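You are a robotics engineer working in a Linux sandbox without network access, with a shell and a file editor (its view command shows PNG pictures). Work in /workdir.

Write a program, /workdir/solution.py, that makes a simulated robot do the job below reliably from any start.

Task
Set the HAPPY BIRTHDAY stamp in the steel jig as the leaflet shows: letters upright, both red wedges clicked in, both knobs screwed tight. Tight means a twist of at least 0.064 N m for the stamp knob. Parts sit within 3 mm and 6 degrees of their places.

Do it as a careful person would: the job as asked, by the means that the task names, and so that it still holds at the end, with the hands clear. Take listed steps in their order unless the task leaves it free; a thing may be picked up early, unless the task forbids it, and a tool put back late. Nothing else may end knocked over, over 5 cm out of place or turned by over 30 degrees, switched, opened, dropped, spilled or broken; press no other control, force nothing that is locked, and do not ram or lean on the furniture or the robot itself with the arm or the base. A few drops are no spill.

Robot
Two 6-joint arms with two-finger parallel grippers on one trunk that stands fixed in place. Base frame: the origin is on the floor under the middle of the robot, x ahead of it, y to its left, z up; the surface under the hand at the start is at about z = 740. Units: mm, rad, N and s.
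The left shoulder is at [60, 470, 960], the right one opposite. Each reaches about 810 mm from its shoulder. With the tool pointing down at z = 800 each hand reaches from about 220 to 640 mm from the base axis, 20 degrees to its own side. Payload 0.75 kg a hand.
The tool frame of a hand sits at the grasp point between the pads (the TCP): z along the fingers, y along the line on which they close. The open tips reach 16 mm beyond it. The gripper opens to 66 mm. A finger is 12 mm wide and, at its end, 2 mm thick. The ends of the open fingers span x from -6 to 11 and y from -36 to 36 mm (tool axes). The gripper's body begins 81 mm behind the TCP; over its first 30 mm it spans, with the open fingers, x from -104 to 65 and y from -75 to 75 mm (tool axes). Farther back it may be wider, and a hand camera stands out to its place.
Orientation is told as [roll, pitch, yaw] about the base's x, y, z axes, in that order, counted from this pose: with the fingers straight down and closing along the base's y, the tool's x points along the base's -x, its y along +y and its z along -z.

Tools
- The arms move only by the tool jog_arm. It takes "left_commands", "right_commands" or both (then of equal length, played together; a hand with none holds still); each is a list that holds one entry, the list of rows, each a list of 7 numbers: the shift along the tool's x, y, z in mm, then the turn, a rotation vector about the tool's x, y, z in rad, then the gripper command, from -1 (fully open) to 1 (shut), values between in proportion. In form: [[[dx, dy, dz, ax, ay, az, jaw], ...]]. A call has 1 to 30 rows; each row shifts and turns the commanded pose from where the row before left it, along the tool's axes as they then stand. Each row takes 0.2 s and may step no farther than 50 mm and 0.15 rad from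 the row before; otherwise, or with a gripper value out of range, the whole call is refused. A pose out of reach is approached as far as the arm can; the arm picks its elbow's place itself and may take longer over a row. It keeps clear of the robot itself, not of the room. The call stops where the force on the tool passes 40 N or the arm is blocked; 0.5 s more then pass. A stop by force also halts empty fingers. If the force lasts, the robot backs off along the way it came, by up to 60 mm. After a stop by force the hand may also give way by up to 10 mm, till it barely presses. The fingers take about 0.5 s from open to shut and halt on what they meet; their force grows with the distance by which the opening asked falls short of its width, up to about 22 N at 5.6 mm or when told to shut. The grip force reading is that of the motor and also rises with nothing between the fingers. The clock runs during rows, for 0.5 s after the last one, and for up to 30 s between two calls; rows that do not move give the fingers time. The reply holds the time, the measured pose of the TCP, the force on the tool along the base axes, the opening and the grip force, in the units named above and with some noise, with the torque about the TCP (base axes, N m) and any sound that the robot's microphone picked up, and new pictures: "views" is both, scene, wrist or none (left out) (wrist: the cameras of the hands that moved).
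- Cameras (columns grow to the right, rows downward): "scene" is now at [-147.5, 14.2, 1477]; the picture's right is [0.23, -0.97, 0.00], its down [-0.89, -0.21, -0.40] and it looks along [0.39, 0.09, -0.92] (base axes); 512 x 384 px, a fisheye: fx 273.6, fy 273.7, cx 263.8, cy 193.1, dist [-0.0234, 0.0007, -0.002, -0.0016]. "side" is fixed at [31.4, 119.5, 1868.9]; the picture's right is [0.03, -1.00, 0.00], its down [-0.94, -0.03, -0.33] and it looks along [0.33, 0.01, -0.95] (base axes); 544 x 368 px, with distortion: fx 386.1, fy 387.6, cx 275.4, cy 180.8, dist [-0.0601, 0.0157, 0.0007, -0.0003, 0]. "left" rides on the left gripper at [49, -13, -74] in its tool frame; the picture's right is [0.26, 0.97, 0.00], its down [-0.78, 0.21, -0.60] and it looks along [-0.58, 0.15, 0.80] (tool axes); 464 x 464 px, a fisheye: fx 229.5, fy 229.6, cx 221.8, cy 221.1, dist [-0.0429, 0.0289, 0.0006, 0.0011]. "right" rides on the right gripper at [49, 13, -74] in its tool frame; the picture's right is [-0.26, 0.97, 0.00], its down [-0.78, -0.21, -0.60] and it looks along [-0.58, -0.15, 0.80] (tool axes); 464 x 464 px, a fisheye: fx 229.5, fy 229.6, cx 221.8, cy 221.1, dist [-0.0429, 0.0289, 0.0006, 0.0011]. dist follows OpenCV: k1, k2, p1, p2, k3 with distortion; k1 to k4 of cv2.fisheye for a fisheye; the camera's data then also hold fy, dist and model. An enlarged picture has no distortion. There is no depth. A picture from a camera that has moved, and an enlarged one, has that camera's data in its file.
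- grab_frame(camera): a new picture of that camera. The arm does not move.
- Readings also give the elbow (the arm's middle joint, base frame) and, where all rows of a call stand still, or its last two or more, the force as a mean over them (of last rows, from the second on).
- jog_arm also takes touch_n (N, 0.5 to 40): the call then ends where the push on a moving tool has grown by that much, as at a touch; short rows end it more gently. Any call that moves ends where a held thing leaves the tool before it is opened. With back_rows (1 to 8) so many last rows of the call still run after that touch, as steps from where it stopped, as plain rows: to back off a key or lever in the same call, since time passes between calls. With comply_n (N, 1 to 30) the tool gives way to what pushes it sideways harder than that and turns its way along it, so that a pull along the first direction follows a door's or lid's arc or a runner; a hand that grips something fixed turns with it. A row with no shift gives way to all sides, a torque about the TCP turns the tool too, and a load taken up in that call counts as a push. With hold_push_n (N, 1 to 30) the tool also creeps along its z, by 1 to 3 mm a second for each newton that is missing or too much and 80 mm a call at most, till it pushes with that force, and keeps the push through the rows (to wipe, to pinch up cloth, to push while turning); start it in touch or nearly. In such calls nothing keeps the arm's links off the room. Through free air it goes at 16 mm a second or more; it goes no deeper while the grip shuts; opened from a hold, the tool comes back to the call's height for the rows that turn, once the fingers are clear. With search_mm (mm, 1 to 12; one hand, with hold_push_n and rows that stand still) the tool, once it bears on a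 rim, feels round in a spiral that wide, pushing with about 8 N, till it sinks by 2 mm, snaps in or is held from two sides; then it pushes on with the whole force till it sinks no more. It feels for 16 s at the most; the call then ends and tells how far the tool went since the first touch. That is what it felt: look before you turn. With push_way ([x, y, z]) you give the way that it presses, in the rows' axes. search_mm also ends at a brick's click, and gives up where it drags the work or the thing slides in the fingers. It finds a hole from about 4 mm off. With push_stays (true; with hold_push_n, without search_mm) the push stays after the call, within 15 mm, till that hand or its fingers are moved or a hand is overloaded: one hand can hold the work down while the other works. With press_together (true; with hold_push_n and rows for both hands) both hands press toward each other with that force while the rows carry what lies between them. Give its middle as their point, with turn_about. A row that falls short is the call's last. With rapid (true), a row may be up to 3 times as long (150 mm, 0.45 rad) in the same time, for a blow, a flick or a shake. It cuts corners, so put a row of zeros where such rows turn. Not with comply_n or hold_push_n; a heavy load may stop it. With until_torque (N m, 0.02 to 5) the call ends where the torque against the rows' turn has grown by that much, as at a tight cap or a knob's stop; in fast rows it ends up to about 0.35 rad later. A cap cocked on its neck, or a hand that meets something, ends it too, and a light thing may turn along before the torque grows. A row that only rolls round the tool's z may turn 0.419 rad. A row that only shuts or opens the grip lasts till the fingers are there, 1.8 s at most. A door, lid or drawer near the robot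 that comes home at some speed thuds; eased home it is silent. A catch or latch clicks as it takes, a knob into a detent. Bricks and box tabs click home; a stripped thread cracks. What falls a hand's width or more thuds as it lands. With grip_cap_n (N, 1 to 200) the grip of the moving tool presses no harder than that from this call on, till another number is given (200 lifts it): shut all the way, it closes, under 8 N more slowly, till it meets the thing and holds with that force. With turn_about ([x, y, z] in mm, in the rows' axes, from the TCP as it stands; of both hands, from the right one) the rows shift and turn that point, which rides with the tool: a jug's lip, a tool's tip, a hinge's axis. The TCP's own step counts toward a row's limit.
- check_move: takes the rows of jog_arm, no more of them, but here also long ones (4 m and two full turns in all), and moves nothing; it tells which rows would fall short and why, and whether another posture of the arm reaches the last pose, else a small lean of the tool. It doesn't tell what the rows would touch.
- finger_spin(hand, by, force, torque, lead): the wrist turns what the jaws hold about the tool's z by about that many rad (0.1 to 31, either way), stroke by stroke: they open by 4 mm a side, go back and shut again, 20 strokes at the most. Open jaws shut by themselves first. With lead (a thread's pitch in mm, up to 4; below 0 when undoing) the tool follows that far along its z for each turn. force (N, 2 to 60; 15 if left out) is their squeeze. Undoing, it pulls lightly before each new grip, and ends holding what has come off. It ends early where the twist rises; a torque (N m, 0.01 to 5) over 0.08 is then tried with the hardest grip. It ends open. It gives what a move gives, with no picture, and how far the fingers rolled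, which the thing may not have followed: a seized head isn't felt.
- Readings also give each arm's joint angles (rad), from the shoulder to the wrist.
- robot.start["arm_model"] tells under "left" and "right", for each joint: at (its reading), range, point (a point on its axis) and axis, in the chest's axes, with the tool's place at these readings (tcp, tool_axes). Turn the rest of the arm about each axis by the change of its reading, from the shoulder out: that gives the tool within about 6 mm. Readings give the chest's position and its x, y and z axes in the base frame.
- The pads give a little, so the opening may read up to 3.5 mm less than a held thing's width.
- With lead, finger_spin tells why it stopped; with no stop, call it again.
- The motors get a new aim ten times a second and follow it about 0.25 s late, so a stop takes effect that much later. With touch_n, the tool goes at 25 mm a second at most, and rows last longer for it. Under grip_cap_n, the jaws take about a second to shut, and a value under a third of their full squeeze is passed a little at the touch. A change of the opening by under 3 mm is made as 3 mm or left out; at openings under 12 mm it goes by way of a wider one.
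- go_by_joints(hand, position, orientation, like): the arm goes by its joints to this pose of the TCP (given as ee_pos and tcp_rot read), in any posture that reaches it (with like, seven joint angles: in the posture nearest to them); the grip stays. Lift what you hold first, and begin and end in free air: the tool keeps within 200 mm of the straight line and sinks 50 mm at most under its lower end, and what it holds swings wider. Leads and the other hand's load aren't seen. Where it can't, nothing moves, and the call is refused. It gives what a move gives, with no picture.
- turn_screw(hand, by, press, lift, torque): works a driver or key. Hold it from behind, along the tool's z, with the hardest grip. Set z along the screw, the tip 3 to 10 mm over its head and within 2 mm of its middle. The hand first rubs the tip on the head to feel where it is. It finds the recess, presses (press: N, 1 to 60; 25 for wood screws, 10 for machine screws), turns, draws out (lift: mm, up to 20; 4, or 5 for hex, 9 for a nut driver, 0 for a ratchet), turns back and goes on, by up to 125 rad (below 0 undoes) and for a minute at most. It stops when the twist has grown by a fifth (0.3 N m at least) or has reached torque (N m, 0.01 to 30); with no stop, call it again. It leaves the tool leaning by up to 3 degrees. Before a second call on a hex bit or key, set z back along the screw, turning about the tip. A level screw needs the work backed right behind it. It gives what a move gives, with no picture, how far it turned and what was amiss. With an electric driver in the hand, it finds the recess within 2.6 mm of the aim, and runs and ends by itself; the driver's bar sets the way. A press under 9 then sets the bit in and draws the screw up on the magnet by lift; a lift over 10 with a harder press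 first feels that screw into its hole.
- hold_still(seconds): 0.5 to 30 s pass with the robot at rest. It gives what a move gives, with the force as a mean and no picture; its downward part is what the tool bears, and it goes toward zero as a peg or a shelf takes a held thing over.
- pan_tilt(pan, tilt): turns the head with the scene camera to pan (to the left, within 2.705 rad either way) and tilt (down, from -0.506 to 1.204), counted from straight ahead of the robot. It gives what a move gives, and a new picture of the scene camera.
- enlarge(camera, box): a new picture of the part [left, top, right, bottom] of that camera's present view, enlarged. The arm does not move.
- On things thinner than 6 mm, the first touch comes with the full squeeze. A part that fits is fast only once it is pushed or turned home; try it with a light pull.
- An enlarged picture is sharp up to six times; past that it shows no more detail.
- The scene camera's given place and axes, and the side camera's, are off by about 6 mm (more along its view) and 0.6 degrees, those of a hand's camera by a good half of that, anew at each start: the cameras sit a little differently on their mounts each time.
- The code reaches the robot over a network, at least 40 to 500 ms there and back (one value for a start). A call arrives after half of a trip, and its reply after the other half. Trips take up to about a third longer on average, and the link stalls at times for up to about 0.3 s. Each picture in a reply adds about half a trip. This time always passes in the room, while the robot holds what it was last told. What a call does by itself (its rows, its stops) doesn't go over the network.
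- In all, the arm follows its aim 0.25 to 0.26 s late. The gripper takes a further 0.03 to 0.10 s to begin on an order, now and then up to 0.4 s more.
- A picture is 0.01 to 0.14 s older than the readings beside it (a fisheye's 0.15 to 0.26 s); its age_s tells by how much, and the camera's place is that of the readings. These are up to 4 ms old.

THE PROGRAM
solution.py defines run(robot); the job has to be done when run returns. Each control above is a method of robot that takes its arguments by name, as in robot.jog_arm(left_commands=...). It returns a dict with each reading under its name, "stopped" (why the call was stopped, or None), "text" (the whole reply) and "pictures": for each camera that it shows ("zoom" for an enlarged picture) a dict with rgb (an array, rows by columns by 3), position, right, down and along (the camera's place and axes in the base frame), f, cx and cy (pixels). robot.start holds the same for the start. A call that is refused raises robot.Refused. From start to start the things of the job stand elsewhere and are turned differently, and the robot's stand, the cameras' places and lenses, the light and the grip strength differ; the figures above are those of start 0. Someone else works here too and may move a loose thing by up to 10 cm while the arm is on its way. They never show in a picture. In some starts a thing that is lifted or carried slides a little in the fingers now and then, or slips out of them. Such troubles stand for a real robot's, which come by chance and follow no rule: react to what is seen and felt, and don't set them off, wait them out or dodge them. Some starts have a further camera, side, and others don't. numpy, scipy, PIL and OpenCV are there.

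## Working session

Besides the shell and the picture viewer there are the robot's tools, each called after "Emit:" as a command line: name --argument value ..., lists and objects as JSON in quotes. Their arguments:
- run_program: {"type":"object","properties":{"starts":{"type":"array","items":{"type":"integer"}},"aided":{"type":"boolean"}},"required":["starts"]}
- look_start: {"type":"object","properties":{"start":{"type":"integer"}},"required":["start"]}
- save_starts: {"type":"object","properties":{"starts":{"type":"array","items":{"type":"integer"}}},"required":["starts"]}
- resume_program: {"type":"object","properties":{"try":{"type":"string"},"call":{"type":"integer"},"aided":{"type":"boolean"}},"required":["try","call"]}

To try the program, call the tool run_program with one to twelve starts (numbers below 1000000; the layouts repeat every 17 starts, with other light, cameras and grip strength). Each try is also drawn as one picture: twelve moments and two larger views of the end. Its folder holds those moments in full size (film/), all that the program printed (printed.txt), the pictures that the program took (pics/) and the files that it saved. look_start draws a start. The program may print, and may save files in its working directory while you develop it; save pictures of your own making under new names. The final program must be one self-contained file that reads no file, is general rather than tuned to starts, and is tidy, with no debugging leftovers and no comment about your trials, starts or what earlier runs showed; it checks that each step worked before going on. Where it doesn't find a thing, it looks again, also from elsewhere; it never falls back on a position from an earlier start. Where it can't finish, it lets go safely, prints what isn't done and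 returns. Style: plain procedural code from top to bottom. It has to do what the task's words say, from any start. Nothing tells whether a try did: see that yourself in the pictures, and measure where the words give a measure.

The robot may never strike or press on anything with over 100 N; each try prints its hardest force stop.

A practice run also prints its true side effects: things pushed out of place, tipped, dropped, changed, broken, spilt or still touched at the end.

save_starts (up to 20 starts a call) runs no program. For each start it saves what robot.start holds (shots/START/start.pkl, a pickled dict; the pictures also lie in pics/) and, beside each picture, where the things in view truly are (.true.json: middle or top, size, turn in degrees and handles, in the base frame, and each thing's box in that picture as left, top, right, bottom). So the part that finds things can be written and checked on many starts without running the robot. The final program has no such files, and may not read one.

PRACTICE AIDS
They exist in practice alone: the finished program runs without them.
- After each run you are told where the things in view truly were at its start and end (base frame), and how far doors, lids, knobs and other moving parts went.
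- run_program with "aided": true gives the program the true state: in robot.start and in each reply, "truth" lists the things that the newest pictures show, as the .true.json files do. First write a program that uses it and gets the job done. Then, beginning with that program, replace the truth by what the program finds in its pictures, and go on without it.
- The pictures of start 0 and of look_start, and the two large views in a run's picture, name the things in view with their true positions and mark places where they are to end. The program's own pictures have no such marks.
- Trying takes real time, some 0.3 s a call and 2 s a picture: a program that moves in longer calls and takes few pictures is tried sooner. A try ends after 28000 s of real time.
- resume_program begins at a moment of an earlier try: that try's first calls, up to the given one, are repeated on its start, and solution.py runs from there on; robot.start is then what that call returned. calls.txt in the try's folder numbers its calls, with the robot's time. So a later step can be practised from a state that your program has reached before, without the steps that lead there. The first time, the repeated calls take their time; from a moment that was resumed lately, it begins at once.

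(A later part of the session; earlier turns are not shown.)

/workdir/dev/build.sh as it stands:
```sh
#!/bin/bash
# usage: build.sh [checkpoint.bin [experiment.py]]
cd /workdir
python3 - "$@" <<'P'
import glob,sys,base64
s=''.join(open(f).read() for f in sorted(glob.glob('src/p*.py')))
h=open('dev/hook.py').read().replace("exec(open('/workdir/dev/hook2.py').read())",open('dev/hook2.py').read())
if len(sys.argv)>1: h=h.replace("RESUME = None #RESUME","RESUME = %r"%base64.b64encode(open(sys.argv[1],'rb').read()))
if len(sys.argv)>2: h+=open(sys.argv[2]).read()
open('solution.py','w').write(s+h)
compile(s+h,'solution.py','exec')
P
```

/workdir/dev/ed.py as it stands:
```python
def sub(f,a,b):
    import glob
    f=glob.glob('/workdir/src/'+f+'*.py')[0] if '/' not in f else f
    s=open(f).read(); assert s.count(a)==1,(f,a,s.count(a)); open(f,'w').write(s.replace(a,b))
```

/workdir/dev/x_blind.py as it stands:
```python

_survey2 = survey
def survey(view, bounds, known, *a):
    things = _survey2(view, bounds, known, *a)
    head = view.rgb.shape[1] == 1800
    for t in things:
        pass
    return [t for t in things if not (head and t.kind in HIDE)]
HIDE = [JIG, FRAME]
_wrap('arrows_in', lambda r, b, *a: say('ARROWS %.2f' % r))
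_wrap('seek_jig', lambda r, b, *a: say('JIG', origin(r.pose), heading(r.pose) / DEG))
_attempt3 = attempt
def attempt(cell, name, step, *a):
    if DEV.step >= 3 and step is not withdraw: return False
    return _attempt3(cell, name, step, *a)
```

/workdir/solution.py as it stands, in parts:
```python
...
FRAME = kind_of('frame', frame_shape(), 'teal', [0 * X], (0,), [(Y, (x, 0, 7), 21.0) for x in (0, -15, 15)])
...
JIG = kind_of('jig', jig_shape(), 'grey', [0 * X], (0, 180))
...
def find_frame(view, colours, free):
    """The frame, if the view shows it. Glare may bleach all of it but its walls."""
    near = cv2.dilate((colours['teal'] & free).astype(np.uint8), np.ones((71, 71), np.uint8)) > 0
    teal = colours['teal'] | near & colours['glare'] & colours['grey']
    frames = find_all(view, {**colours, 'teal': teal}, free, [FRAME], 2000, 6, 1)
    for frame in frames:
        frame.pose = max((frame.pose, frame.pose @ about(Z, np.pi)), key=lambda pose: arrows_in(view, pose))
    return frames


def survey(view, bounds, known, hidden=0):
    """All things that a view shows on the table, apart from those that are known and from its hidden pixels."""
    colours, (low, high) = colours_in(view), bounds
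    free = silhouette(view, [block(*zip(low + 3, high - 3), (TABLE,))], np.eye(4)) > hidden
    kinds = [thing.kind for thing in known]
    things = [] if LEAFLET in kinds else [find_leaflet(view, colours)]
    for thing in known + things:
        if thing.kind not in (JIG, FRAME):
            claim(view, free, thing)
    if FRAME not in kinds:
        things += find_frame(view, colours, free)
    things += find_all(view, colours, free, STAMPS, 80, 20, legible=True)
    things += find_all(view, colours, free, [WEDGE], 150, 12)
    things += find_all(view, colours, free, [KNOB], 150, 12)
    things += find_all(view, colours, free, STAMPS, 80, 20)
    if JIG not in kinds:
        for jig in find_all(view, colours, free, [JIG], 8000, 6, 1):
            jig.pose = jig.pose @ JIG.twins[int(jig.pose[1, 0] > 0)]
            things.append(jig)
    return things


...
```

View /tmp/a.png

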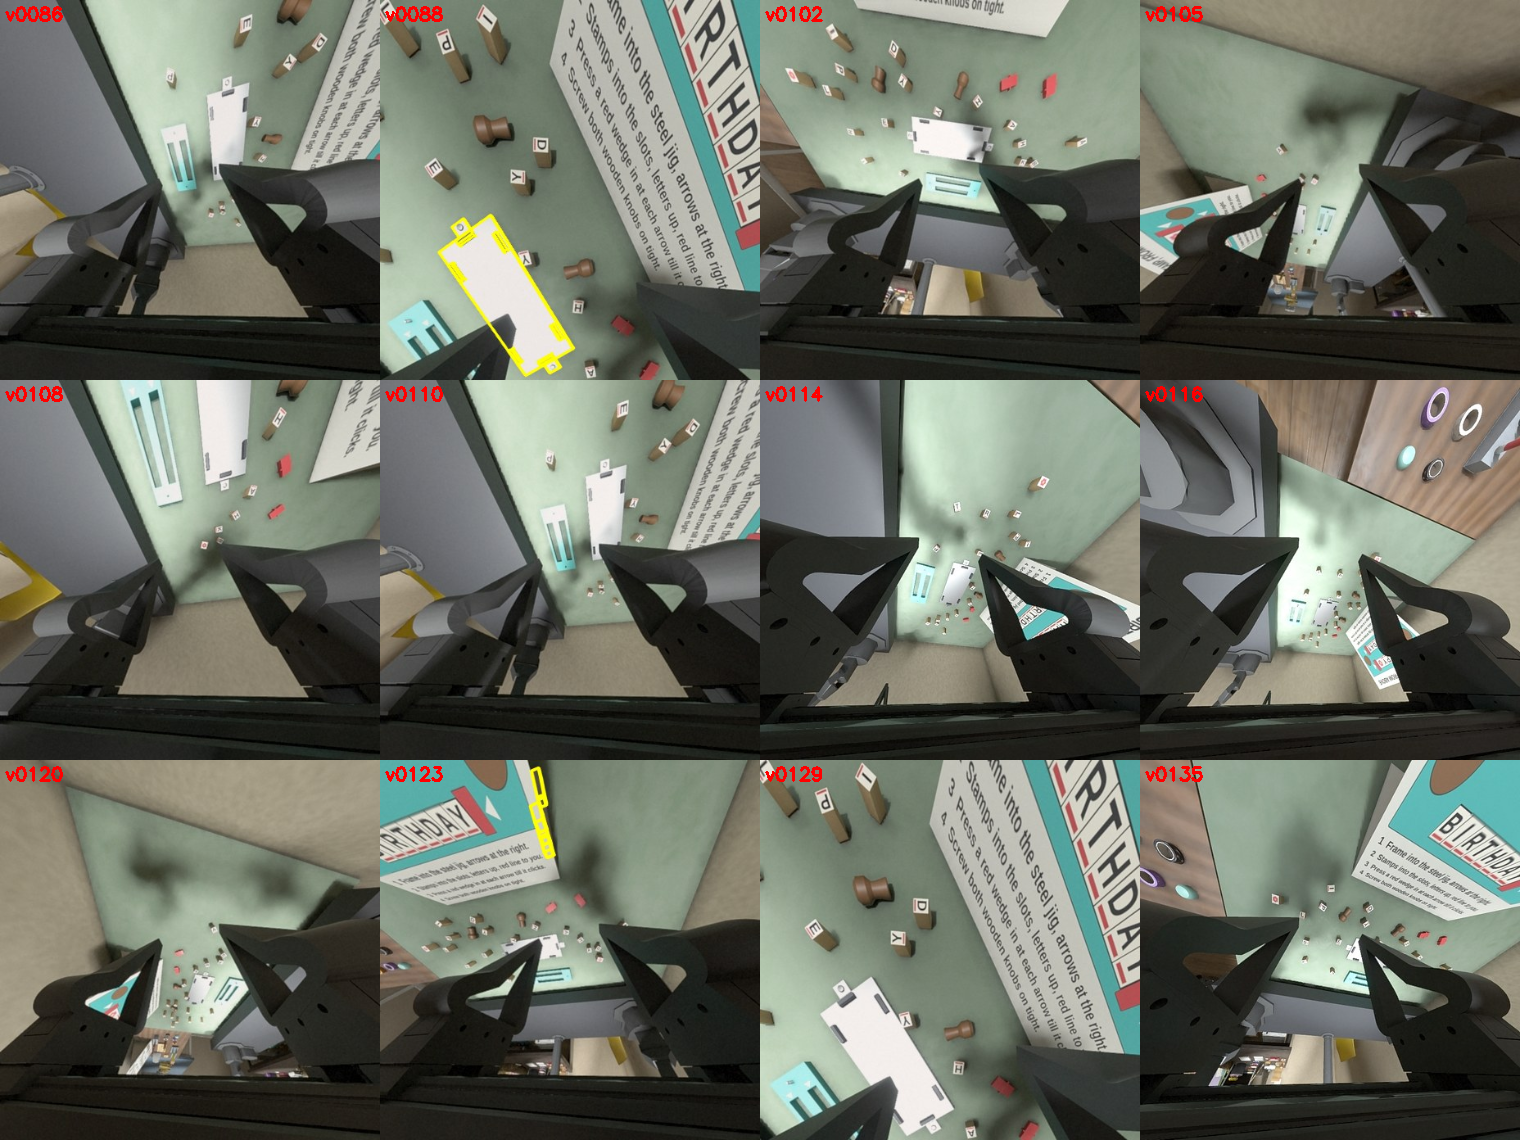

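```bash
cd /workdir && python3 - <<'E'
exec(open('dev/ed.py').read())
sub('p5','[FRAME], 2000, 6, 1)','[FRAME], 700, 6, 1)')
sub('p5','[JIG], 8000, 6, 1)','[JIG], 2500, 6, 1)')
E
bash dev/build.sh && cat dev/x_blind.py >> solution.py && python3 -m py_compile solution.py && echo ok
```

```text
ok
```

Emit:
run_program --starts '[257,250]'

```text
start 257: the program ran to its end; ended at 1811 s after 516 calls; force stops 0; side effects: none; picture: runs/052_start257/film.png
truly, at the start (base frame, mm): stamp frame middle [286.0, -66.0, 754.0], turned 89.0 degrees; flower stamp middle [552.0, 401.0, 758.0], turned -178.0 degrees; letter h stamp middle [474.0, -254.0, 758.0], turned -151.0 degrees; letter a stamp middle [514.0, -206.0, 758.0], turned 161.0 degrees; letter p stamp middle [316.0, 138.0, 758.0], turned 150.0 degrees; letter p stamp middle [575.0, 259.0, 758.0], turned 165.0 degrees; letter y stamp middle [520.0, 6.0, 758.0], turned 162.0 degrees; flower stamp middle [369.0, -324.0, 758.0], turned 67.0 degrees; letter b stamp middle [423.0, -319.0, 758.0], turned -124.0 degrees; letter i stamp middle [630.0, 250.0, 758.0], turned -159.0 degrees; letter r stamp middle [438.0, 289.0, 758.0], turned -3.0 degrees; letter t stamp middle [346.0, 278.0, 758.0], turned 30.0 degrees; letter h stamp middle [552.0, -98.0, 758.0], turned 143.0 degrees; letter d stamp middle [618.0, 113.0, 758.0], turned -124.0 degrees; letter a stamp middle [498.0, -412.0, 758.0], turned -137.0 degrees; letter y stamp middle [571.0, 99.0, 758.0], turned 54.0 degrees
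truly, at the end (base frame, mm): stamp frame middle [286.0, -66.0, 754.0], turned 89.0 degrees; flower stamp middle [552.0, 401.0, 758.0], turned -178.0 degrees; letter h stamp middle [474.0, -254.0, 758.0], turned -151.0 degrees; letter a stamp middle [514.0, -206.0, 758.0], turned 161.0 degrees; letter p stamp middle [316.0, 138.0, 758.0], turned 150.0 degrees; letter p stamp middle [575.0, 259.0, 758.0], turned 165.0 degrees; letter y stamp middle [520.0, 6.0, 758.0], turned 162.0 degrees; flower stamp middle [369.0, -324.0, 758.0], turned 67.0 degrees; letter b stamp middle [423.0, -319.0, 758.0], turned -124.0 degrees; letter i stamp middle [630.0, 250.0, 758.0], turned -159.0 degrees; letter r stamp middle [438.0, 289.0, 758.0], turned -3.0 degrees; letter t stamp middle [346.0, 278.0, 758.0], turned 30.0 degrees; letter h stamp middle [552.0, -98.0, 758.0], turned 143.0 degrees; letter d stamp middle [618.0, 113.0, 758.0], turned -124.0 degrees; letter a stamp middle [498.0, -412.0, 758.0], turned -137.0 degrees; letter y stamp middle [571.0, 99.0, 758.0], turned 54.0 degrees
Trouble in getting the parts within reach: no frame is found.
Trouble in getting the parts within reach: no frame is found.
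Trouble in getting the parts within reach: no frame is found.
Trouble in getting the parts within reach: no frame is found.
Trouble in getting the parts within reach: no frame is found.
Trouble in getting the parts within reach: no frame is found.
Trouble in getting the parts within reach: no frame is found.
Trouble in getting the parts within reach: no frame is found.
Not done: getting the parts within reach; putting the frame into the jig; setting * in *HAPPY*; setting H in *HAPPY*; setting A in *HAPPY*; setting P in *HAPPY*; setting P in *HAPPY*; setting Y in *HAPPY*; setting * in *HAPPY*; setting B in BIRTHDAY; setting I in BIRTHDAY; setting R in BIRTHDAY; setting T in BIRTHDAY; setting H in BIRTHDAY; setting D in BIRTHDAY; setting A in BIRTHDAY; setting Y in BIRTHDAY; clicking the wedge in after *HAPPY*; clicking the wedge in after BIRTHDAY; screwing the left knob tight; screwing the right knob tight; leaving the spare stamps as they were; checking the rows.

start 250: the program ran to its end; ended at 691 s after 222 calls; force stops 0; side effects: none; picture: runs/052_start250/film.png
truly, at the start (base frame, mm): stamp frame middle [301.0, -78.0, 754.0], turned 110.0 degrees; flower stamp middle [364.0, 226.0, 758.0], turned -90.0 degrees; letter h stamp middle [552.0, -128.0, 758.0], turned 3.0 degrees; letter a stamp middle [588.0, -98.0, 758.0], turned -101.0 degrees; letter p stamp middle [449.0, 444.0, 758.0], turned 34.0 degrees; letter p stamp middle [546.0, 385.0, 758.0], turned 95.0 degrees; letter y stamp middle [480.0, 104.0, 758.0], turned 94.0 degrees; flower stamp middle [602.0, 11.0, 758.0], turned -176.0 degrees; letter b stamp middle [467.0, -403.0, 758.0], turned -63.0 degrees; letter i stamp middle [527.0, 58.0, 758.0], turned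 -170.0 degrees; letter r stamp middle [298.0, 78.0, 758.0], turned -14.0 degrees; letter t stamp middle [619.0, 314.0, 758.0], turned 27.0 degrees; letter h stamp middle [663.0, 339.0, 758.0], turned 143.0 degrees; letter d stamp middle [423.0, 321.0, 758.0], turned 24.0 degrees; letter a stamp middle [422.0, -225.0, 758.0], turned -54.0 degrees; letter y stamp middle [571.0, 61.0, 758.0], turned -86.0 degrees
truly, at the end (base frame, mm): stamp frame middle [452.0, -33.0, 762.0], turned -90.0 degrees; flower stamp middle [364.0, 226.0, 758.0], turned -90.0 degrees; letter h stamp middle [552.0, -128.0, 758.0], turned 3.0 degrees; letter a stamp middle [588.0, -98.0, 758.0], turned -101.0 degrees; letter p stamp middle [449.0, 444.0, 758.0], turned 34.0 degrees; letter p stamp middle [546.0, 385.0, 758.0], turned 95.0 degrees; letter y stamp middle [480.0, 104.0, 758.0], turned 94.0 degrees; flower stamp middle [602.0, 11.0, 758.0], turned -176.0 degrees; letter b stamp middle [467.0, -403.0, 758.0], turned -63.0 degrees; letter i stamp middle [527.0, 58.0, 758.0], turned -170.0 degrees; letter r stamp middle [298.0, 78.0, 758.0], turned -14.0 degrees; letter t stamp middle [619.0, 314.0, 758.0], turned 27.0 degrees; letter h stamp middle [663.0, 339.0, 758.0], turned 143.0 degrees; letter d stamp middle [423.0, 321.0, 758.0], turned 24.0 degrees; letter a stamp middle [422.0, -225.0, 758.0], turned -54.0 degrees; letter y stamp middle [571.0, 61.0, 758.0], turned -86.0 degrees
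Trouble in putting the frame into the jig: the frame lies the wrong way round.
Not done: setting * in *HAPPY*; setting H in *HAPPY*; setting A in *HAPPY*; setting P in *HAPPY*; setting P in *HAPPY*; setting Y in *HAPPY*; setting * in *HAPPY*; setting B in BIRTHDAY; setting I in BIRTHDAY; setting R in BIRTHDAY; setting T in BIRTHDAY; setting H in BIRTHDAY; setting D in BIRTHDAY; setting A in BIRTHDAY; setting Y in BIRTHDAY; clicking the wedge in after *HAPPY*; clicking the wedge in after BIRTHDAY; screwing the left knob tight; screwing the right knob tight; leaving the spare stamps as they were; checking the rows.
```

```bash
cd /workdir; ls; ls src; wc -l src/*.py; ls runs | tail -20
```

```text
__pycache__
dev
m.png
pics
runs
shots
solution.py
src
src_034
start0
p1_geometry.py
p2_models.py
p3_fit.py
p4_letters.py
p5_survey.py
p6_arms.py
p7_clearance.py
p8_calibration.py
p9_plan.py
pa_skills.py
pb_search.py
pc_steps.py
pz_main.py
   155 src/p1_geometry.py
   147 src/p2_models.py
   106 src/p3_fit.py
    86 src/p4_letters.py
   213 src/p5_survey.py
   141 src/p6_arms.py
   113 src/p7_clearance.py
   180 src/p8_calibration.py
   144 src/p9_plan.py
   268 src/pa_skills.py
   199 src/pb_search.py
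   304 src/pc_steps.py
    62 src/pz_main.py
  2118 total
047_start261
047_start262
047_start263
047_start264
047_start265
047_start266
049_start250
049_start257
049_start262
049_start263
050_start257
050_start262
050_start263
050_start266
051_start250
051_start257
051_start259
051_start266
052_start250
052_start257
```

```bash
cd /workdir; cat runs/052_start257/say.txt | head -100; ls runs/052_start257
```

```text
[0 0s] STEP 1 calibrate
[11 13s] ARROWS 0.03
[11 13s] ARROWS 0.00
[11 13s] survey {'leaflet': 1, 'jig': 1, 'frame': 1, 'wedge': 2, 'knob': 2} **AABDEHHIKLPPRTYY []
[74 210s] adjust 4 45 (array([-0.29, -0.01, -0.04,  0.5 ,  1.7 , -2.35]), array([0.21, 3.61, 7.26]), array([-0.3 ,  0.03, -0.08])) (array([-0.17,  0.18, -0.18,  0.17,  2.11, -0.55]), array([1.16, 0.72, 2.54]), array([ 0.05,  0.05, -0.3 ]))
[76 222s] STEP 2 fetch_hemmed_in
[83 222s] ARROWS 0.02
[83 222s] ARROWS 0.00
[83 222s] survey {'leaflet': 1, 'jig': 1, 'frame': 1, 'wedge': 2, 'knob': 2} **AABDEHHIKLPPRTYY []
[86 242s] survey {'leaflet': 0, 'jig': 1, 'frame': 0, 'wedge': 0, 'knob': 0}  []
[95 280s] JIG [447.19 -33.59 740.93] -89.99391869293449
[100 306s] survey {'leaflet': 0, 'jig': 0, 'frame': 0, 'wedge': 0, 'knob': 0}  []
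[103 316s] survey {'leaflet': 0, 'jig': 0, 'frame': 0, 'wedge': 0, 'knob': 0}  []
[106 323s] survey {'leaflet': 0, 'jig': 0, 'frame': 0, 'wedge': 0, 'knob': 0}  []
[108 328s] survey {'leaflet': 0, 'jig': 0, 'frame': 0, 'wedge': 0, 'knob': 0}  []
[112 342s] survey {'leaflet': 0, 'jig': 0, 'frame': 0, 'wedge': 0, 'knob': 0}  []
[114 345s] survey {'leaflet': 0, 'jig': 0, 'frame': 0, 'wedge': 0, 'knob': 0}  []
[118 360s] survey {'leaflet': 0, 'jig': 0, 'frame': 0, 'wedge': 0, 'knob': 0}  []
[121 368s] survey {'leaflet': 0, 'jig': 0, 'frame': 0, 'wedge': 0, 'knob': 0} ????_ [('stamp', None, array([ 834., -214.,  750.])), ('stamp', None, array([ 736., -205.,  758.])), ('stamp', None, array([ 764., -203.,  758.])), ('stamp', None, array([ 796., -198.,  758.]))]
[127 398s] survey {'leaflet': 0, 'jig': 0, 'frame': 0, 'wedge': 0, 'knob': 0}  []
[133 426s] survey {'leaflet': 0, 'jig': 0, 'frame': 0, 'wedge': 0, 'knob': 0}  []
[139 454s] survey {'leaflet': 0, 'jig': 0, 'frame': 0, 'wedge': 0, 'knob': 0}  []
[139 454s] TROUBLE no frame is found 
[148 466s] ARROWS 0.02
[148 466s] ARROWS 0.00
[148 466s] survey {'leaflet': 0, 'jig': 0, 'frame': 1, 'wedge': 2, 'knob': 2} **AABDEHHIKLPPRTYY []
[151 488s] survey {'leaflet': 0, 'jig': 0, 'frame': 0, 'wedge': 0, 'knob': 0} ?_?_ [('stamp', None, array([ 832., -214.,  752.])), ('stamp', None, array([ 777., -223.,  752.]))]
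[153 493s] survey {'leaflet': 0, 'jig': 0, 'frame': 0, 'wedge': 0, 'knob': 0}  []
[155 496s] survey {'leaflet': 0, 'jig': 0, 'frame': 0, 'wedge': 0, 'knob': 0}  []
[157 500s] survey {'leaflet': 0, 'jig': 0, 'frame': 0, 'wedge': 0, 'knob': 0}  []
[160 508s] survey {'leaflet': 0, 'jig': 0, 'frame': 0, 'wedge': 0, 'knob': 0}  []
[163 518s] survey {'leaflet': 0, 'jig': 0, 'frame': 0, 'wedge': 0, 'knob': 0}  []
[166 525s] survey {'leaflet': 0, 'jig': 0, 'frame': 0, 'wedge': 0, 'knob': 0}  []
[168 530s] survey {'leaflet': 0, 'jig': 0, 'frame': 0, 'wedge': 0, 'knob': 0}  []
[172 544s] survey {'leaflet': 0, 'jig': 0, 'frame': 0, 'wedge': 0, 'knob': 0}  []
[174 547s] survey {'leaflet': 0, 'jig': 0, 'frame': 0, 'wedge': 0, 'knob': 0}  []
[178 562s] survey {'leaflet': 0, 'jig': 0, 'frame': 0, 'wedge': 0, 'knob': 0}  []
[181 570s] survey {'leaflet': 0, 'jig': 0, 'frame': 0, 'wedge': 0, 'knob': 0}  []
[187 598s] survey {'leaflet': 0, 'jig': 0, 'frame': 0, 'wedge': 0, 'knob': 0}  []
[193 626s] survey {'leaflet': 0, 'jig': 0, 'frame': 0, 'wedge': 0, 'knob': 0}  []
[199 654s] survey {'leaflet': 0, 'jig': 0, 'frame': 0, 'wedge': 0, 'knob': 0}  []
[199 654s] TROUBLE no frame is found 
[208 666s] ARROWS 0.02
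[208 666s] ARROWS 0.00
[208 666s] survey {'leaflet': 0, 'jig': 0, 'frame': 1, 'wedge': 2, 'knob': 2} **AABDEHHIKLPPRTYY []
[212 692s] survey {'leaflet': 0, 'jig': 0, 'frame': 0, 'wedge': 0, 'knob': 0}  []
[214 695s] survey {'leaflet': 0, 'jig': 0, 'frame': 0, 'wedge': 0, 'knob': 0}  []
[216 702s] survey {'leaflet': 0, 'jig': 0, 'frame': 0, 'wedge': 0, 'knob': 0}  []
[218 707s] survey {'leaflet': 0, 'jig': 0, 'frame': 0, 'wedge': 0, 'knob': 0}  []
[220 713s] survey {'leaflet': 0, 'jig': 0, 'frame': 0, 'wedge': 0, 'knob': 0}  []
[225 730s] survey {'leaflet': 0, 'jig': 0, 'frame': 0, 'wedge': 0, 'knob': 0}  []
[227 736s] survey {'leaflet': 0, 'jig': 0, 'frame': 0, 'wedge': 0, 'knob': 0}  []
[229 743s] survey {'leaflet': 0, 'jig': 0, 'frame': 0, 'wedge': 0, 'knob': 0}  []
[233 757s] survey {'leaflet': 0, 'jig': 0, 'frame': 0, 'wedge': 0, 'knob': 0}  []
[236 770s] survey {'leaflet': 0, 'jig': 0, 'frame': 0, 'wedge': 0, 'knob': 0}  []
[238 774s] survey {'leaflet': 0, 'jig': 0, 'frame': 0, 'wedge': 0, 'knob': 0}  []
[245 809s] survey {'leaflet': 0, 'jig': 0, 'frame': 0, 'wedge': 0, 'knob': 0}  []
[248 819s] survey {'leaflet': 0, 'jig': 0, 'frame': 0, 'wedge': 0, 'knob': 0}  []
[248 819s] TROUBLE no frame is found 
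[257 829s] ARROWS 0.02
[257 829s] ARROWS 0.00
[257 829s] survey {'leaflet': 0, 'jig': 0, 'frame': 1, 'wedge': 2, 'knob': 2} **AABDEHHIKLPPRTYY []
[260 851s] survey {'leaflet': 0, 'jig': 0, 'frame': 0, 'wedge': 0, 'knob': 0}  []
[264 868s] survey {'leaflet': 0, 'jig': 0, 'frame': 0, 'wedge': 0, 'knob': 0}  []
[267 880s] ARROWS 0.20
[267 880s] ARROWS 0.00
[267 880s] survey {'leaflet': 0, 'jig': 0, 'frame': 1, 'wedge': 0, 'knob': 0}  []
[272 893s]   POSE frame share 0.49 [281.25 -66.32 755.42] was [280.72 -67.25 753.95] axes z [-0. -0.  1.] cpu 19
[275 920s] survey {'leaflet': 0, 'jig': 0, 'frame': 0, 'wedge': 0, 'knob': 0}  []
[280 941s] survey {'leaflet': 0, 'jig': 0, 'frame': 0, 'wedge': 0, 'knob': 0}  []
[282 947s] survey {'leaflet': 0, 'jig': 0, 'frame': 0, 'wedge': 0, 'knob': 0}  []
[286 958s] survey {'leaflet': 0, 'jig': 0, 'frame': 0, 'wedge': 0, 'knob': 0}  []
[288 965s] survey {'leaflet': 0, 'jig': 0, 'frame': 0, 'wedge': 0, 'knob': 0}  []
[290 970s] survey {'leaflet': 0, 'jig': 0, 'frame': 0, 'wedge': 0, 'knob': 0}  []
[296 996s] survey {'leaflet': 0, 'jig': 0, 'frame': 0, 'wedge': 0, 'knob': 0}  []
[302 1024s] survey {'leaflet': 0, 'jig': 0, 'frame': 0, 'wedge': 0, 'knob': 0}  []
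[302 1024s] TROUBLE no frame is found 
[311 1034s] ARROWS 0.01
[311 1034s] ARROWS 0.00
[311 1034s] survey {'leaflet': 0, 'jig': 0, 'frame': 1, 'wedge': 2, 'knob': 2} **AABDEHHIKLPPRTYY []
[314 1055s] survey {'leaflet': 0, 'jig': 0, 'frame': 0, 'wedge': 0, 'knob': 0}  []
[319 1078s] survey {'leaflet': 0, 'jig': 0, 'frame': 0, 'wedge': 0, 'knob': 0}  []
[322 1088s] survey {'leaflet': 0, 'jig': 0, 'frame': 0, 'wedge': 0, 'knob': 0}  []
[324 1091s] survey {'leaflet': 0, 'jig': 0, 'frame': 0, 'wedge': 0, 'knob': 0}  []
[328 1107s] survey {'leaflet': 0, 'jig': 0, 'frame': 0, 'wedge': 0, 'knob': 0}  []
[332 1126s] survey {'leaflet': 0, 'jig': 0, 'frame': 0, 'wedge': 0, 'knob': 0}  []
[335 1134s] survey {'leaflet': 0, 'jig': 0, 'frame': 0, 'wedge': 0, 'knob': 0}  []
[338 1148s] survey {'leaflet': 0, 'jig': 0, 'frame': 0, 'wedge': 0, 'knob': 0}  []
[343 1169s] survey {'leaflet': 0, 'jig': 0, 'frame': 0, 'wedge': 0, 'knob': 0}  []
[345 1174s] survey {'leaflet': 0, 'jig': 0, 'frame': 0, 'wedge': 0, 'knob': 0}  []
[347 1180s] survey {'leaflet': 0, 'jig': 0, 'frame': 0, 'wedge': 0, 'knob': 0}  []
[347 1180s] TROUBLE no frame is found 
[357 1195s] ARROWS 0.02
[357 1195s] ARROWS 0.00
[357 1195s] survey {'leaflet': 0, 'jig': 0, 'frame': 1, 'wedge': 2, 'knob': 2} **AABDEHHIKLPPRTYY []
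[360 1215s] survey {'leaflet': 0, 'jig': 0, 'frame': 0, 'wedge': 0, 'knob': 0}  []
[364 1229s] survey {'leaflet': 0, 'jig': 0, 'frame': 0, 'wedge': 0, 'knob': 0}  []
[366 1233s] survey {'leaflet': 0, 'jig': 0, 'frame': 0, 'wedge': 0, 'knob': 0}  []
[369 1242s] survey {'leaflet': 0, 'jig': 0, 'frame': 0, 'wedge': 0, 'knob': 0}  []
[372 1255s] survey {'leaflet': 0, 'jig': 0, 'frame': 0, 'wedge': 0, 'knob': 0}  []
cal.pkl
calls.txt
ck0000_01.bin
ck0076_02.bin
ck0513_03.bin
ck0516_04.bin
e0272.pkl
e0424.pkl
film
film.png
log.pkl
moves.pkl
pics
printed.txt
say.txt
solution.py
v0011_001_survey.jpg
v0083_002_survey.jpg
v0086_003_survey.jpg
v0100_004_survey.jpg
v0103_005_survey.jpg
v0106_006_survey.jpg
v0108_007_survey.jpg
v0112_008_survey.jpg
v0114_009_survey.jpg
v0118_010_survey.jpg
v0121_011_survey.jpg
v0127_012_survey.jpg
v0133_013_survey.jpg
v0139_014_survey.jpg
v0148_015_survey.jpg
v0151_016_survey.jpg
v0153_017_survey.jpg
v0155_018_survey.jpg
v0157_019_survey.jpg
v0160_020_survey.jpg
v0163_021_survey.jpg
v0166_022_survey.jpg
v0168_023_survey.jpg
v0172_024_survey.jpg
v0174_025_survey.jpg
v0178_026_survey.jpg
v0181_027_survey.jpg
v0187_028_survey.jpg
v0193_029_survey.jpg
v0199_030_survey.jpg
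v0208_031_survey.jpg
v0212_032_survey.jpg
v0214_033_survey.jpg
v0216_034_survey.jpg
v0218_035_survey.jpg
v0220_036_survey.jpg
v0225_037_survey.jpg
v0227_038_survey.jpg
v0229_039_survey.jpg
v0233_040_survey.jpg
v0236_041_survey.jpg
v0238_042_survey.jpg
v0245_043_survey.jpg
v0248_044_survey.jpg
v0257_045_survey.jpg
v0260_046_survey.jpg
v0264_047_survey.jpg
v0267_048_survey.jpg
v0272_049_pose.jpg
v0272_050_pose.jpg
v0275_051_survey.jpg
v0280_052_survey.jpg
v0282_053_survey.jpg
v0286_054_survey.jpg
v0288_055_survey.jpg
v0290_056_survey.jpg
v0296_057_survey.jpg
v0302_058_survey.jpg
v0311_059_survey.jpg
v0314_060_survey.jpg
v0319_061_survey.jpg
v0322_062_survey.jpg
v0324_063_survey.jpg
v0328_064_survey.jpg
v0332_065_survey.jpg
v0335_066_survey.jpg
v0338_067_survey.jpg
v0343_068_survey.jpg
v0345_069_survey.jpg
v0347_070_survey.jpg
v0357_071_survey.jpg
v0360_072_survey.jpg
v0364_073_survey.jpg
v0366_074_survey.jpg
v0369_075_survey.jpg
v0372_076_survey.jpg
v0374_077_survey.jpg
v0378_078_survey.jpg
v0384_079_survey.jpg
v0391_080_survey.jpg
v0393_081_survey.jpg
v0399_082_survey.jpg
v0409_083_survey.jpg
v0413_084_survey.jpg
v0415_085_survey.jpg
v0424_086_pose.jpg
v0424_087_pose.jpg
v0426_088_survey.jpg
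v0429_089_survey.jpg
v0432_090_survey.jpg
v0434_091_survey.jpg
v0437_092_survey.jpg
v0441_093_survey.jpg
v0444_094_survey.jpg
v0450_095_survey.jpg
v0453_096_survey.jpg
v0455_097_survey.jpg
v0465_098_survey.jpg
v0469_099_survey.jpg
v0471_100_survey.jpg
v0473_101_survey.jpg
v0475_102_survey.jpg
v0478_103_survey.jpg
v0481_104_survey.jpg
v0484_105_survey.jpg
v0487_106_survey.jpg
v0492_107_survey.jpg
v0498_108_survey.jpg
v0504_109_survey.jpg
v0510_110_survey.jpg
v0513_111_survey.jpg
```

```bash
cd /workdir; cat src/p*.py > solution.py; python3 -c "import solution"; awk 'length>120' solution.py | wc -l; python3 dev/unused.py; cat src/pb_search.py
```

```text
0
unused top ['run']
twice []
claim unused {'free'}
unread fields []
long []


# ---------------------------------------------------------------- keeping track of the parts

ROWS = {SLOT_MIDDLE: FLOWER + 'HAPPY' + FLOWER, -SLOT_MIDDLE: 'BIRTHDAY'}
PARTS = Counter([('stamp', sign) for row in ROWS.values() for sign in row]
                + [(name, None) for name in ('frame', 'wedge', 'wedge', 'knob', 'knob')])


def loose(cell):
    return [thing for thing in cell.things if not thing.set and thing.kind not in (JIG, LEAFLET)]


def lacking(cell):
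    """The names of the parts, and of the spare stamps, that are not accounted for."""
    wanted = PARTS + Counter(('stamp', sign) for sign in cell.homes)
    found = Counter((thing.kind.name, thing.sign) for thing in cell.things if not thing.doubtful)
    return {name for name, _ in wanted - found}


def near_jig(cell, thing, margin):
    """Whether a part comes within a margin of the jig, seen from above."""
    corners = carry(inv(cell.jig.pose) @ thing.pose, thing.kind.shape.corners)
    return thing.kind is not FRAME and (np.abs(corners[:, :2]) < (127 + margin, 53 + margin)).all(1).any()


def alike(thing, other):
    return thing.kind.name == other.kind.name and apart(thing, other) < thing.kind.radius / 2


def search_spots(cell):
    """Spots all over the table for the hands to look at. After repeated failures they are other ones each time."""
    shift = (cell.failures > 1) * cell.random.uniform(-1, 1, 3) * (50, 110, 0)
    return list(level_grid((330, 600), range(-480, 500, 240), TABLE).reshape(-1, 3) + shift)


def seek_jig(cell):
    """Look for the jig with the hands, and measure it at both ends."""
    for spot in sorted(search_spots(cell), key=lambda spot: abs(spot[1])):
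        for pose in [thing.pose for thing in scan(cell, spot) if thing.kind is JIG]:
            views = [look_at(cell, carry(pose, x * X), Z, 200, 110) for x in (-95, 95)]
            for width in (8, 3, 1):
                pose, share = fit(views, JIG.shape, pose, np.multiply(RESTING, (width, width, 1, 1, 1, 1)))
            if share > 0.6:
                cell.things.append(thing_of(JIG, pose))
                return cell.things[-1]
    raise Trouble('the jig is not found')


def look_again(cell):
    """Survey the table with the head camera, keeping what the hands have found out about parts that lie as before.

    Returns the parts that are gone from their places, and those that are at new ones.
    """
    earlier = loose(cell)
    known = [thing for thing in cell.things if thing not in earlier]
    cell.things = known + survey(head_view(cell), cell.bounds, known)
    cell.jig = next((thing for thing in cell.things if thing.kind is JIG), None) or seek_jig(cell)
    found, gone = loose(cell), []
    for thing in found:
        thing.doubtful = near_jig(cell, thing, 0) or thing.kind in STAMPS and not (thing.sign and upright(thing))
    for old in earlier:
        same = [thing for thing in found if alike(old, thing)]
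        if same:
            same[0].doubtful |= old.doubtful
            if old.examined:
                vars(same[0]).update(vars(old))
        elif old.doubtful and near_jig(cell, old, 0):
            cell.things.append(old)
        else:
            gone.append(old)
    return gone, [thing for thing in found if earlier and not any(alike(old, thing) for old in earlier)]


def scan(cell, spot):
    """The unknown things that a hand's camera shows round a spot on the table. For big ones it looks from higher up."""
    reach = 260 if cell.jig is None or 'frame' in lacking(cell) else 150
    view = look_at(cell, spot, Z + (cell.failures > 1) * cell.random.uniform(-0.4, 0.4, 3), reach + 20, reach)
    fingers = [carry(arm.tool @ rigid(side * arm.width / 2 * Y), solid) for arm in cell.arms if not arm.parked
               for side in (-1, 1) for solid in finger_solids(side)]
    hidden = cv2.dilate(silhouette(view, fingers, np.eye(4)), np.ones((15, 15), np.uint8))
    found = survey(view, np.clip([spot[:2] - reach, spot[:2] + reach], *cell.bounds), cell.things, hidden)
    for thing in found:
        thing.doubtful = True
    return found


def unclaimed(cell, view, thing):
    """Where a view shows a part's colour, apart from the other parts that are known."""
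    mask = colours_in(view)[{'frame': 'teal', 'wedge': 'red'}.get(thing.kind.name, 'wood')]
    for other in cell.things:
        if other is not thing and not other.doubtful and other.kind not in (JIG, FRAME, LEAFLET):
            claim(view, mask, other)
    return mask.astype(np.float32)


def pose_in(cell, views, thing):
    """The kind and pose of a part, however it lies, that best fit some views, and the merit of that fit.

    The merit is the share of its edges that are found. It is more if a stamp's top can be read, and less if the
    part's colour is lacking or it sinks into anything fixed.
    """
    middle, screens, fixed = middle_of(thing), screens_near(cell, thing), obstacles(cell, *loose(cell))
    masks = [unclaimed(cell, view, thing) for view in views]

    def coloured(layers, points):
        return np.mean([sample(layer, project(view, points)) for view, layer in zip(views, layers)], 0)

    def merit(kind, pose, share):
        sunk = -clearance(pose[None], load_balls(kind, np.eye(4)), fixed, 0)[0]
        inner = carry(pose, 0.6 * kind.shape.points + 0.4 * kind.shape.middle)[None]
        legible = kind in STAMPS and any(identify(view, thing_of(kind, pose), 2, 90) for view in views)
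        return share + 0.2 * legible - max(0.5 - coloured(masks, inner).mean(), 0) - 0.04 * max(sunk - 2, 0)

    if thing.kind is not FRAME:
        places = middle + level_grid(*[np.arange(-24, 25, 3)] * 2, 0).reshape(-1, 1, 3)
        places = places + np.multiply.outer(np.arange(-15, 37, 3), Z)
        blurred = [cv2.GaussianBlur(mask, (0, 0), 10 * view.focal[0] / norm(middle - origin(view.pose)))
                   for view, mask in zip(views, masks)]
        middle = places.reshape(-1, 3)[(coloured(blurred, places) - norm(places - middle, axis=2) / 600).argmax()]
    turns = rigid(middle, GUESSES[:150, 3:] * (0.08 if thing.kind is FRAME else 1.4)) @ rigid(-origin(thing.pose))
    yaws = rigid((*middle[:2], TABLE), np.multiply.outer(np.arange(0, 360, 20) * DEG, Z))
    trials = [(thing.kind, thing.pose)]
    for kind in STAMPS if thing.kind in STAMPS else [thing.kind]:
        trials += [(kind, pose) for pose in turns @ thing.pose @ rigid(-kind.shape.middle)]
        trials += [(kind, yaw @ rest) for yaw in yaws for rest in kind.rests]
    for spread, keep in ((4, 20), (3, 6), (1.5, 1)):
        spread = np.repeat([spread, spread * 60 / thing.kind.radius], 3)
        fits = [(kind, *fit(views, kind.shape, pose, spread, None, screens)) for kind, pose, *_ in trials]
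        trials = sorted(((*found[:2], merit(*found)) for found in fits), key=lambda trial: -trial[2])[:keep]
    return trials[0]


def read_stamp(cell, stamp, views):
    """Read a stamp that may have its top at either end. Unread, it is taken to have its top at the lower end."""
    stamp.sign, stamp.lead = None, 0.0
    for closer in (False, False, True, True):
        way = stamp.pose[:3, 2]
        if closer and way[2] > -0.5:
            views = [look_at(cell, carry(stamp.pose, STAMP_HEIGHT * Z), way + 0.7 * Z, 70, 35)]
        if any([identify(view, stamp, 2, 90) for view in views]):
            return
        stamp.pose = end_for_end(stamp)
    if stamp.pose[2, 2] > 0:
        stamp.pose = end_for_end(stamp)


def examine(cell, thing):
    """Look closely at a part from two sides, and strike it off if it is not there. A stamp on its face is turned up."""
    for _ in range(3):
        side = cell.random.uniform(0, 2 * np.pi)
        views = [look_at(cell, middle_of(thing), carry(about(Z, side + turn), (0.55, 0, 1)), 50 + thing.kind.radius,
                         thing.kind.radius + 30) for turn in (0, np.pi)]
        thing.kind, thing.pose, merit = pose_in(cell, views, thing)
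        twice = any(apart(thing, other) < 8 for other in cell.things if other is not thing and not other.doubtful
                    and other.kind.name == thing.kind.name)
        if merit < 0.5 or twice:
            return cell.things.remove(thing)
        thing.doubtful, thing.examined = False, True
        if thing.kind in STAMPS:
            read_stamp(cell, thing, views)
        if thing.sign or thing.kind not in STAMPS:
            return
        thing.doubtful = True
        put_down(cell, *bring(cell, [thing]))


def take_stock(cell):
    """Account for all parts, by the head camera and then by the hands'. What has fallen on the jig is taken off."""
    gone, new = look_again(cell)
    for thing in new if lacking(cell) else ():
        thing.doubtful = True
    spots = [(*middle_of(thing)[:2], TABLE) for thing in new + gone + [cell.jig]] + search_spots(cell)
    while lacking(cell):
        unsure = [thing for thing in loose(cell) if thing.kind.name in lacking(cell) and not thing.examined
                  and (thing.doubtful or not spots)]
        if unsure:
            examine(cell, min(unsure, key=lambda thing: thing.lead))
        elif spots:
            cell.things += scan(cell, np.array(spots.pop(0)))
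        else:
            break
    cell.things = [thing for thing in cell.things if not (thing.doubtful and near_jig(cell, thing, 0))]
    for thing in loose(cell):
        if thing.sign and ('stamp', thing.sign) not in PARTS and upright(thing):
            cell.homes.setdefault(thing.sign, thing.pose)
        if near_jig(cell, thing, -1):
            put_down(cell, *bring(cell, [thing]))
    cell.unsure = False


def find(cell, name, sign=None):
    """The loose parts of this name and sign."""
    if cell.unsure:
        take_stock(cell)
    parts = [thing for thing in loose(cell) if (thing.kind.name, thing.sign) == (name, sign) and not thing.doubtful]
    if not parts:
        raise Trouble(f'no {name} {sign} is found' if sign else f'no {name} is found')
    return parts
```

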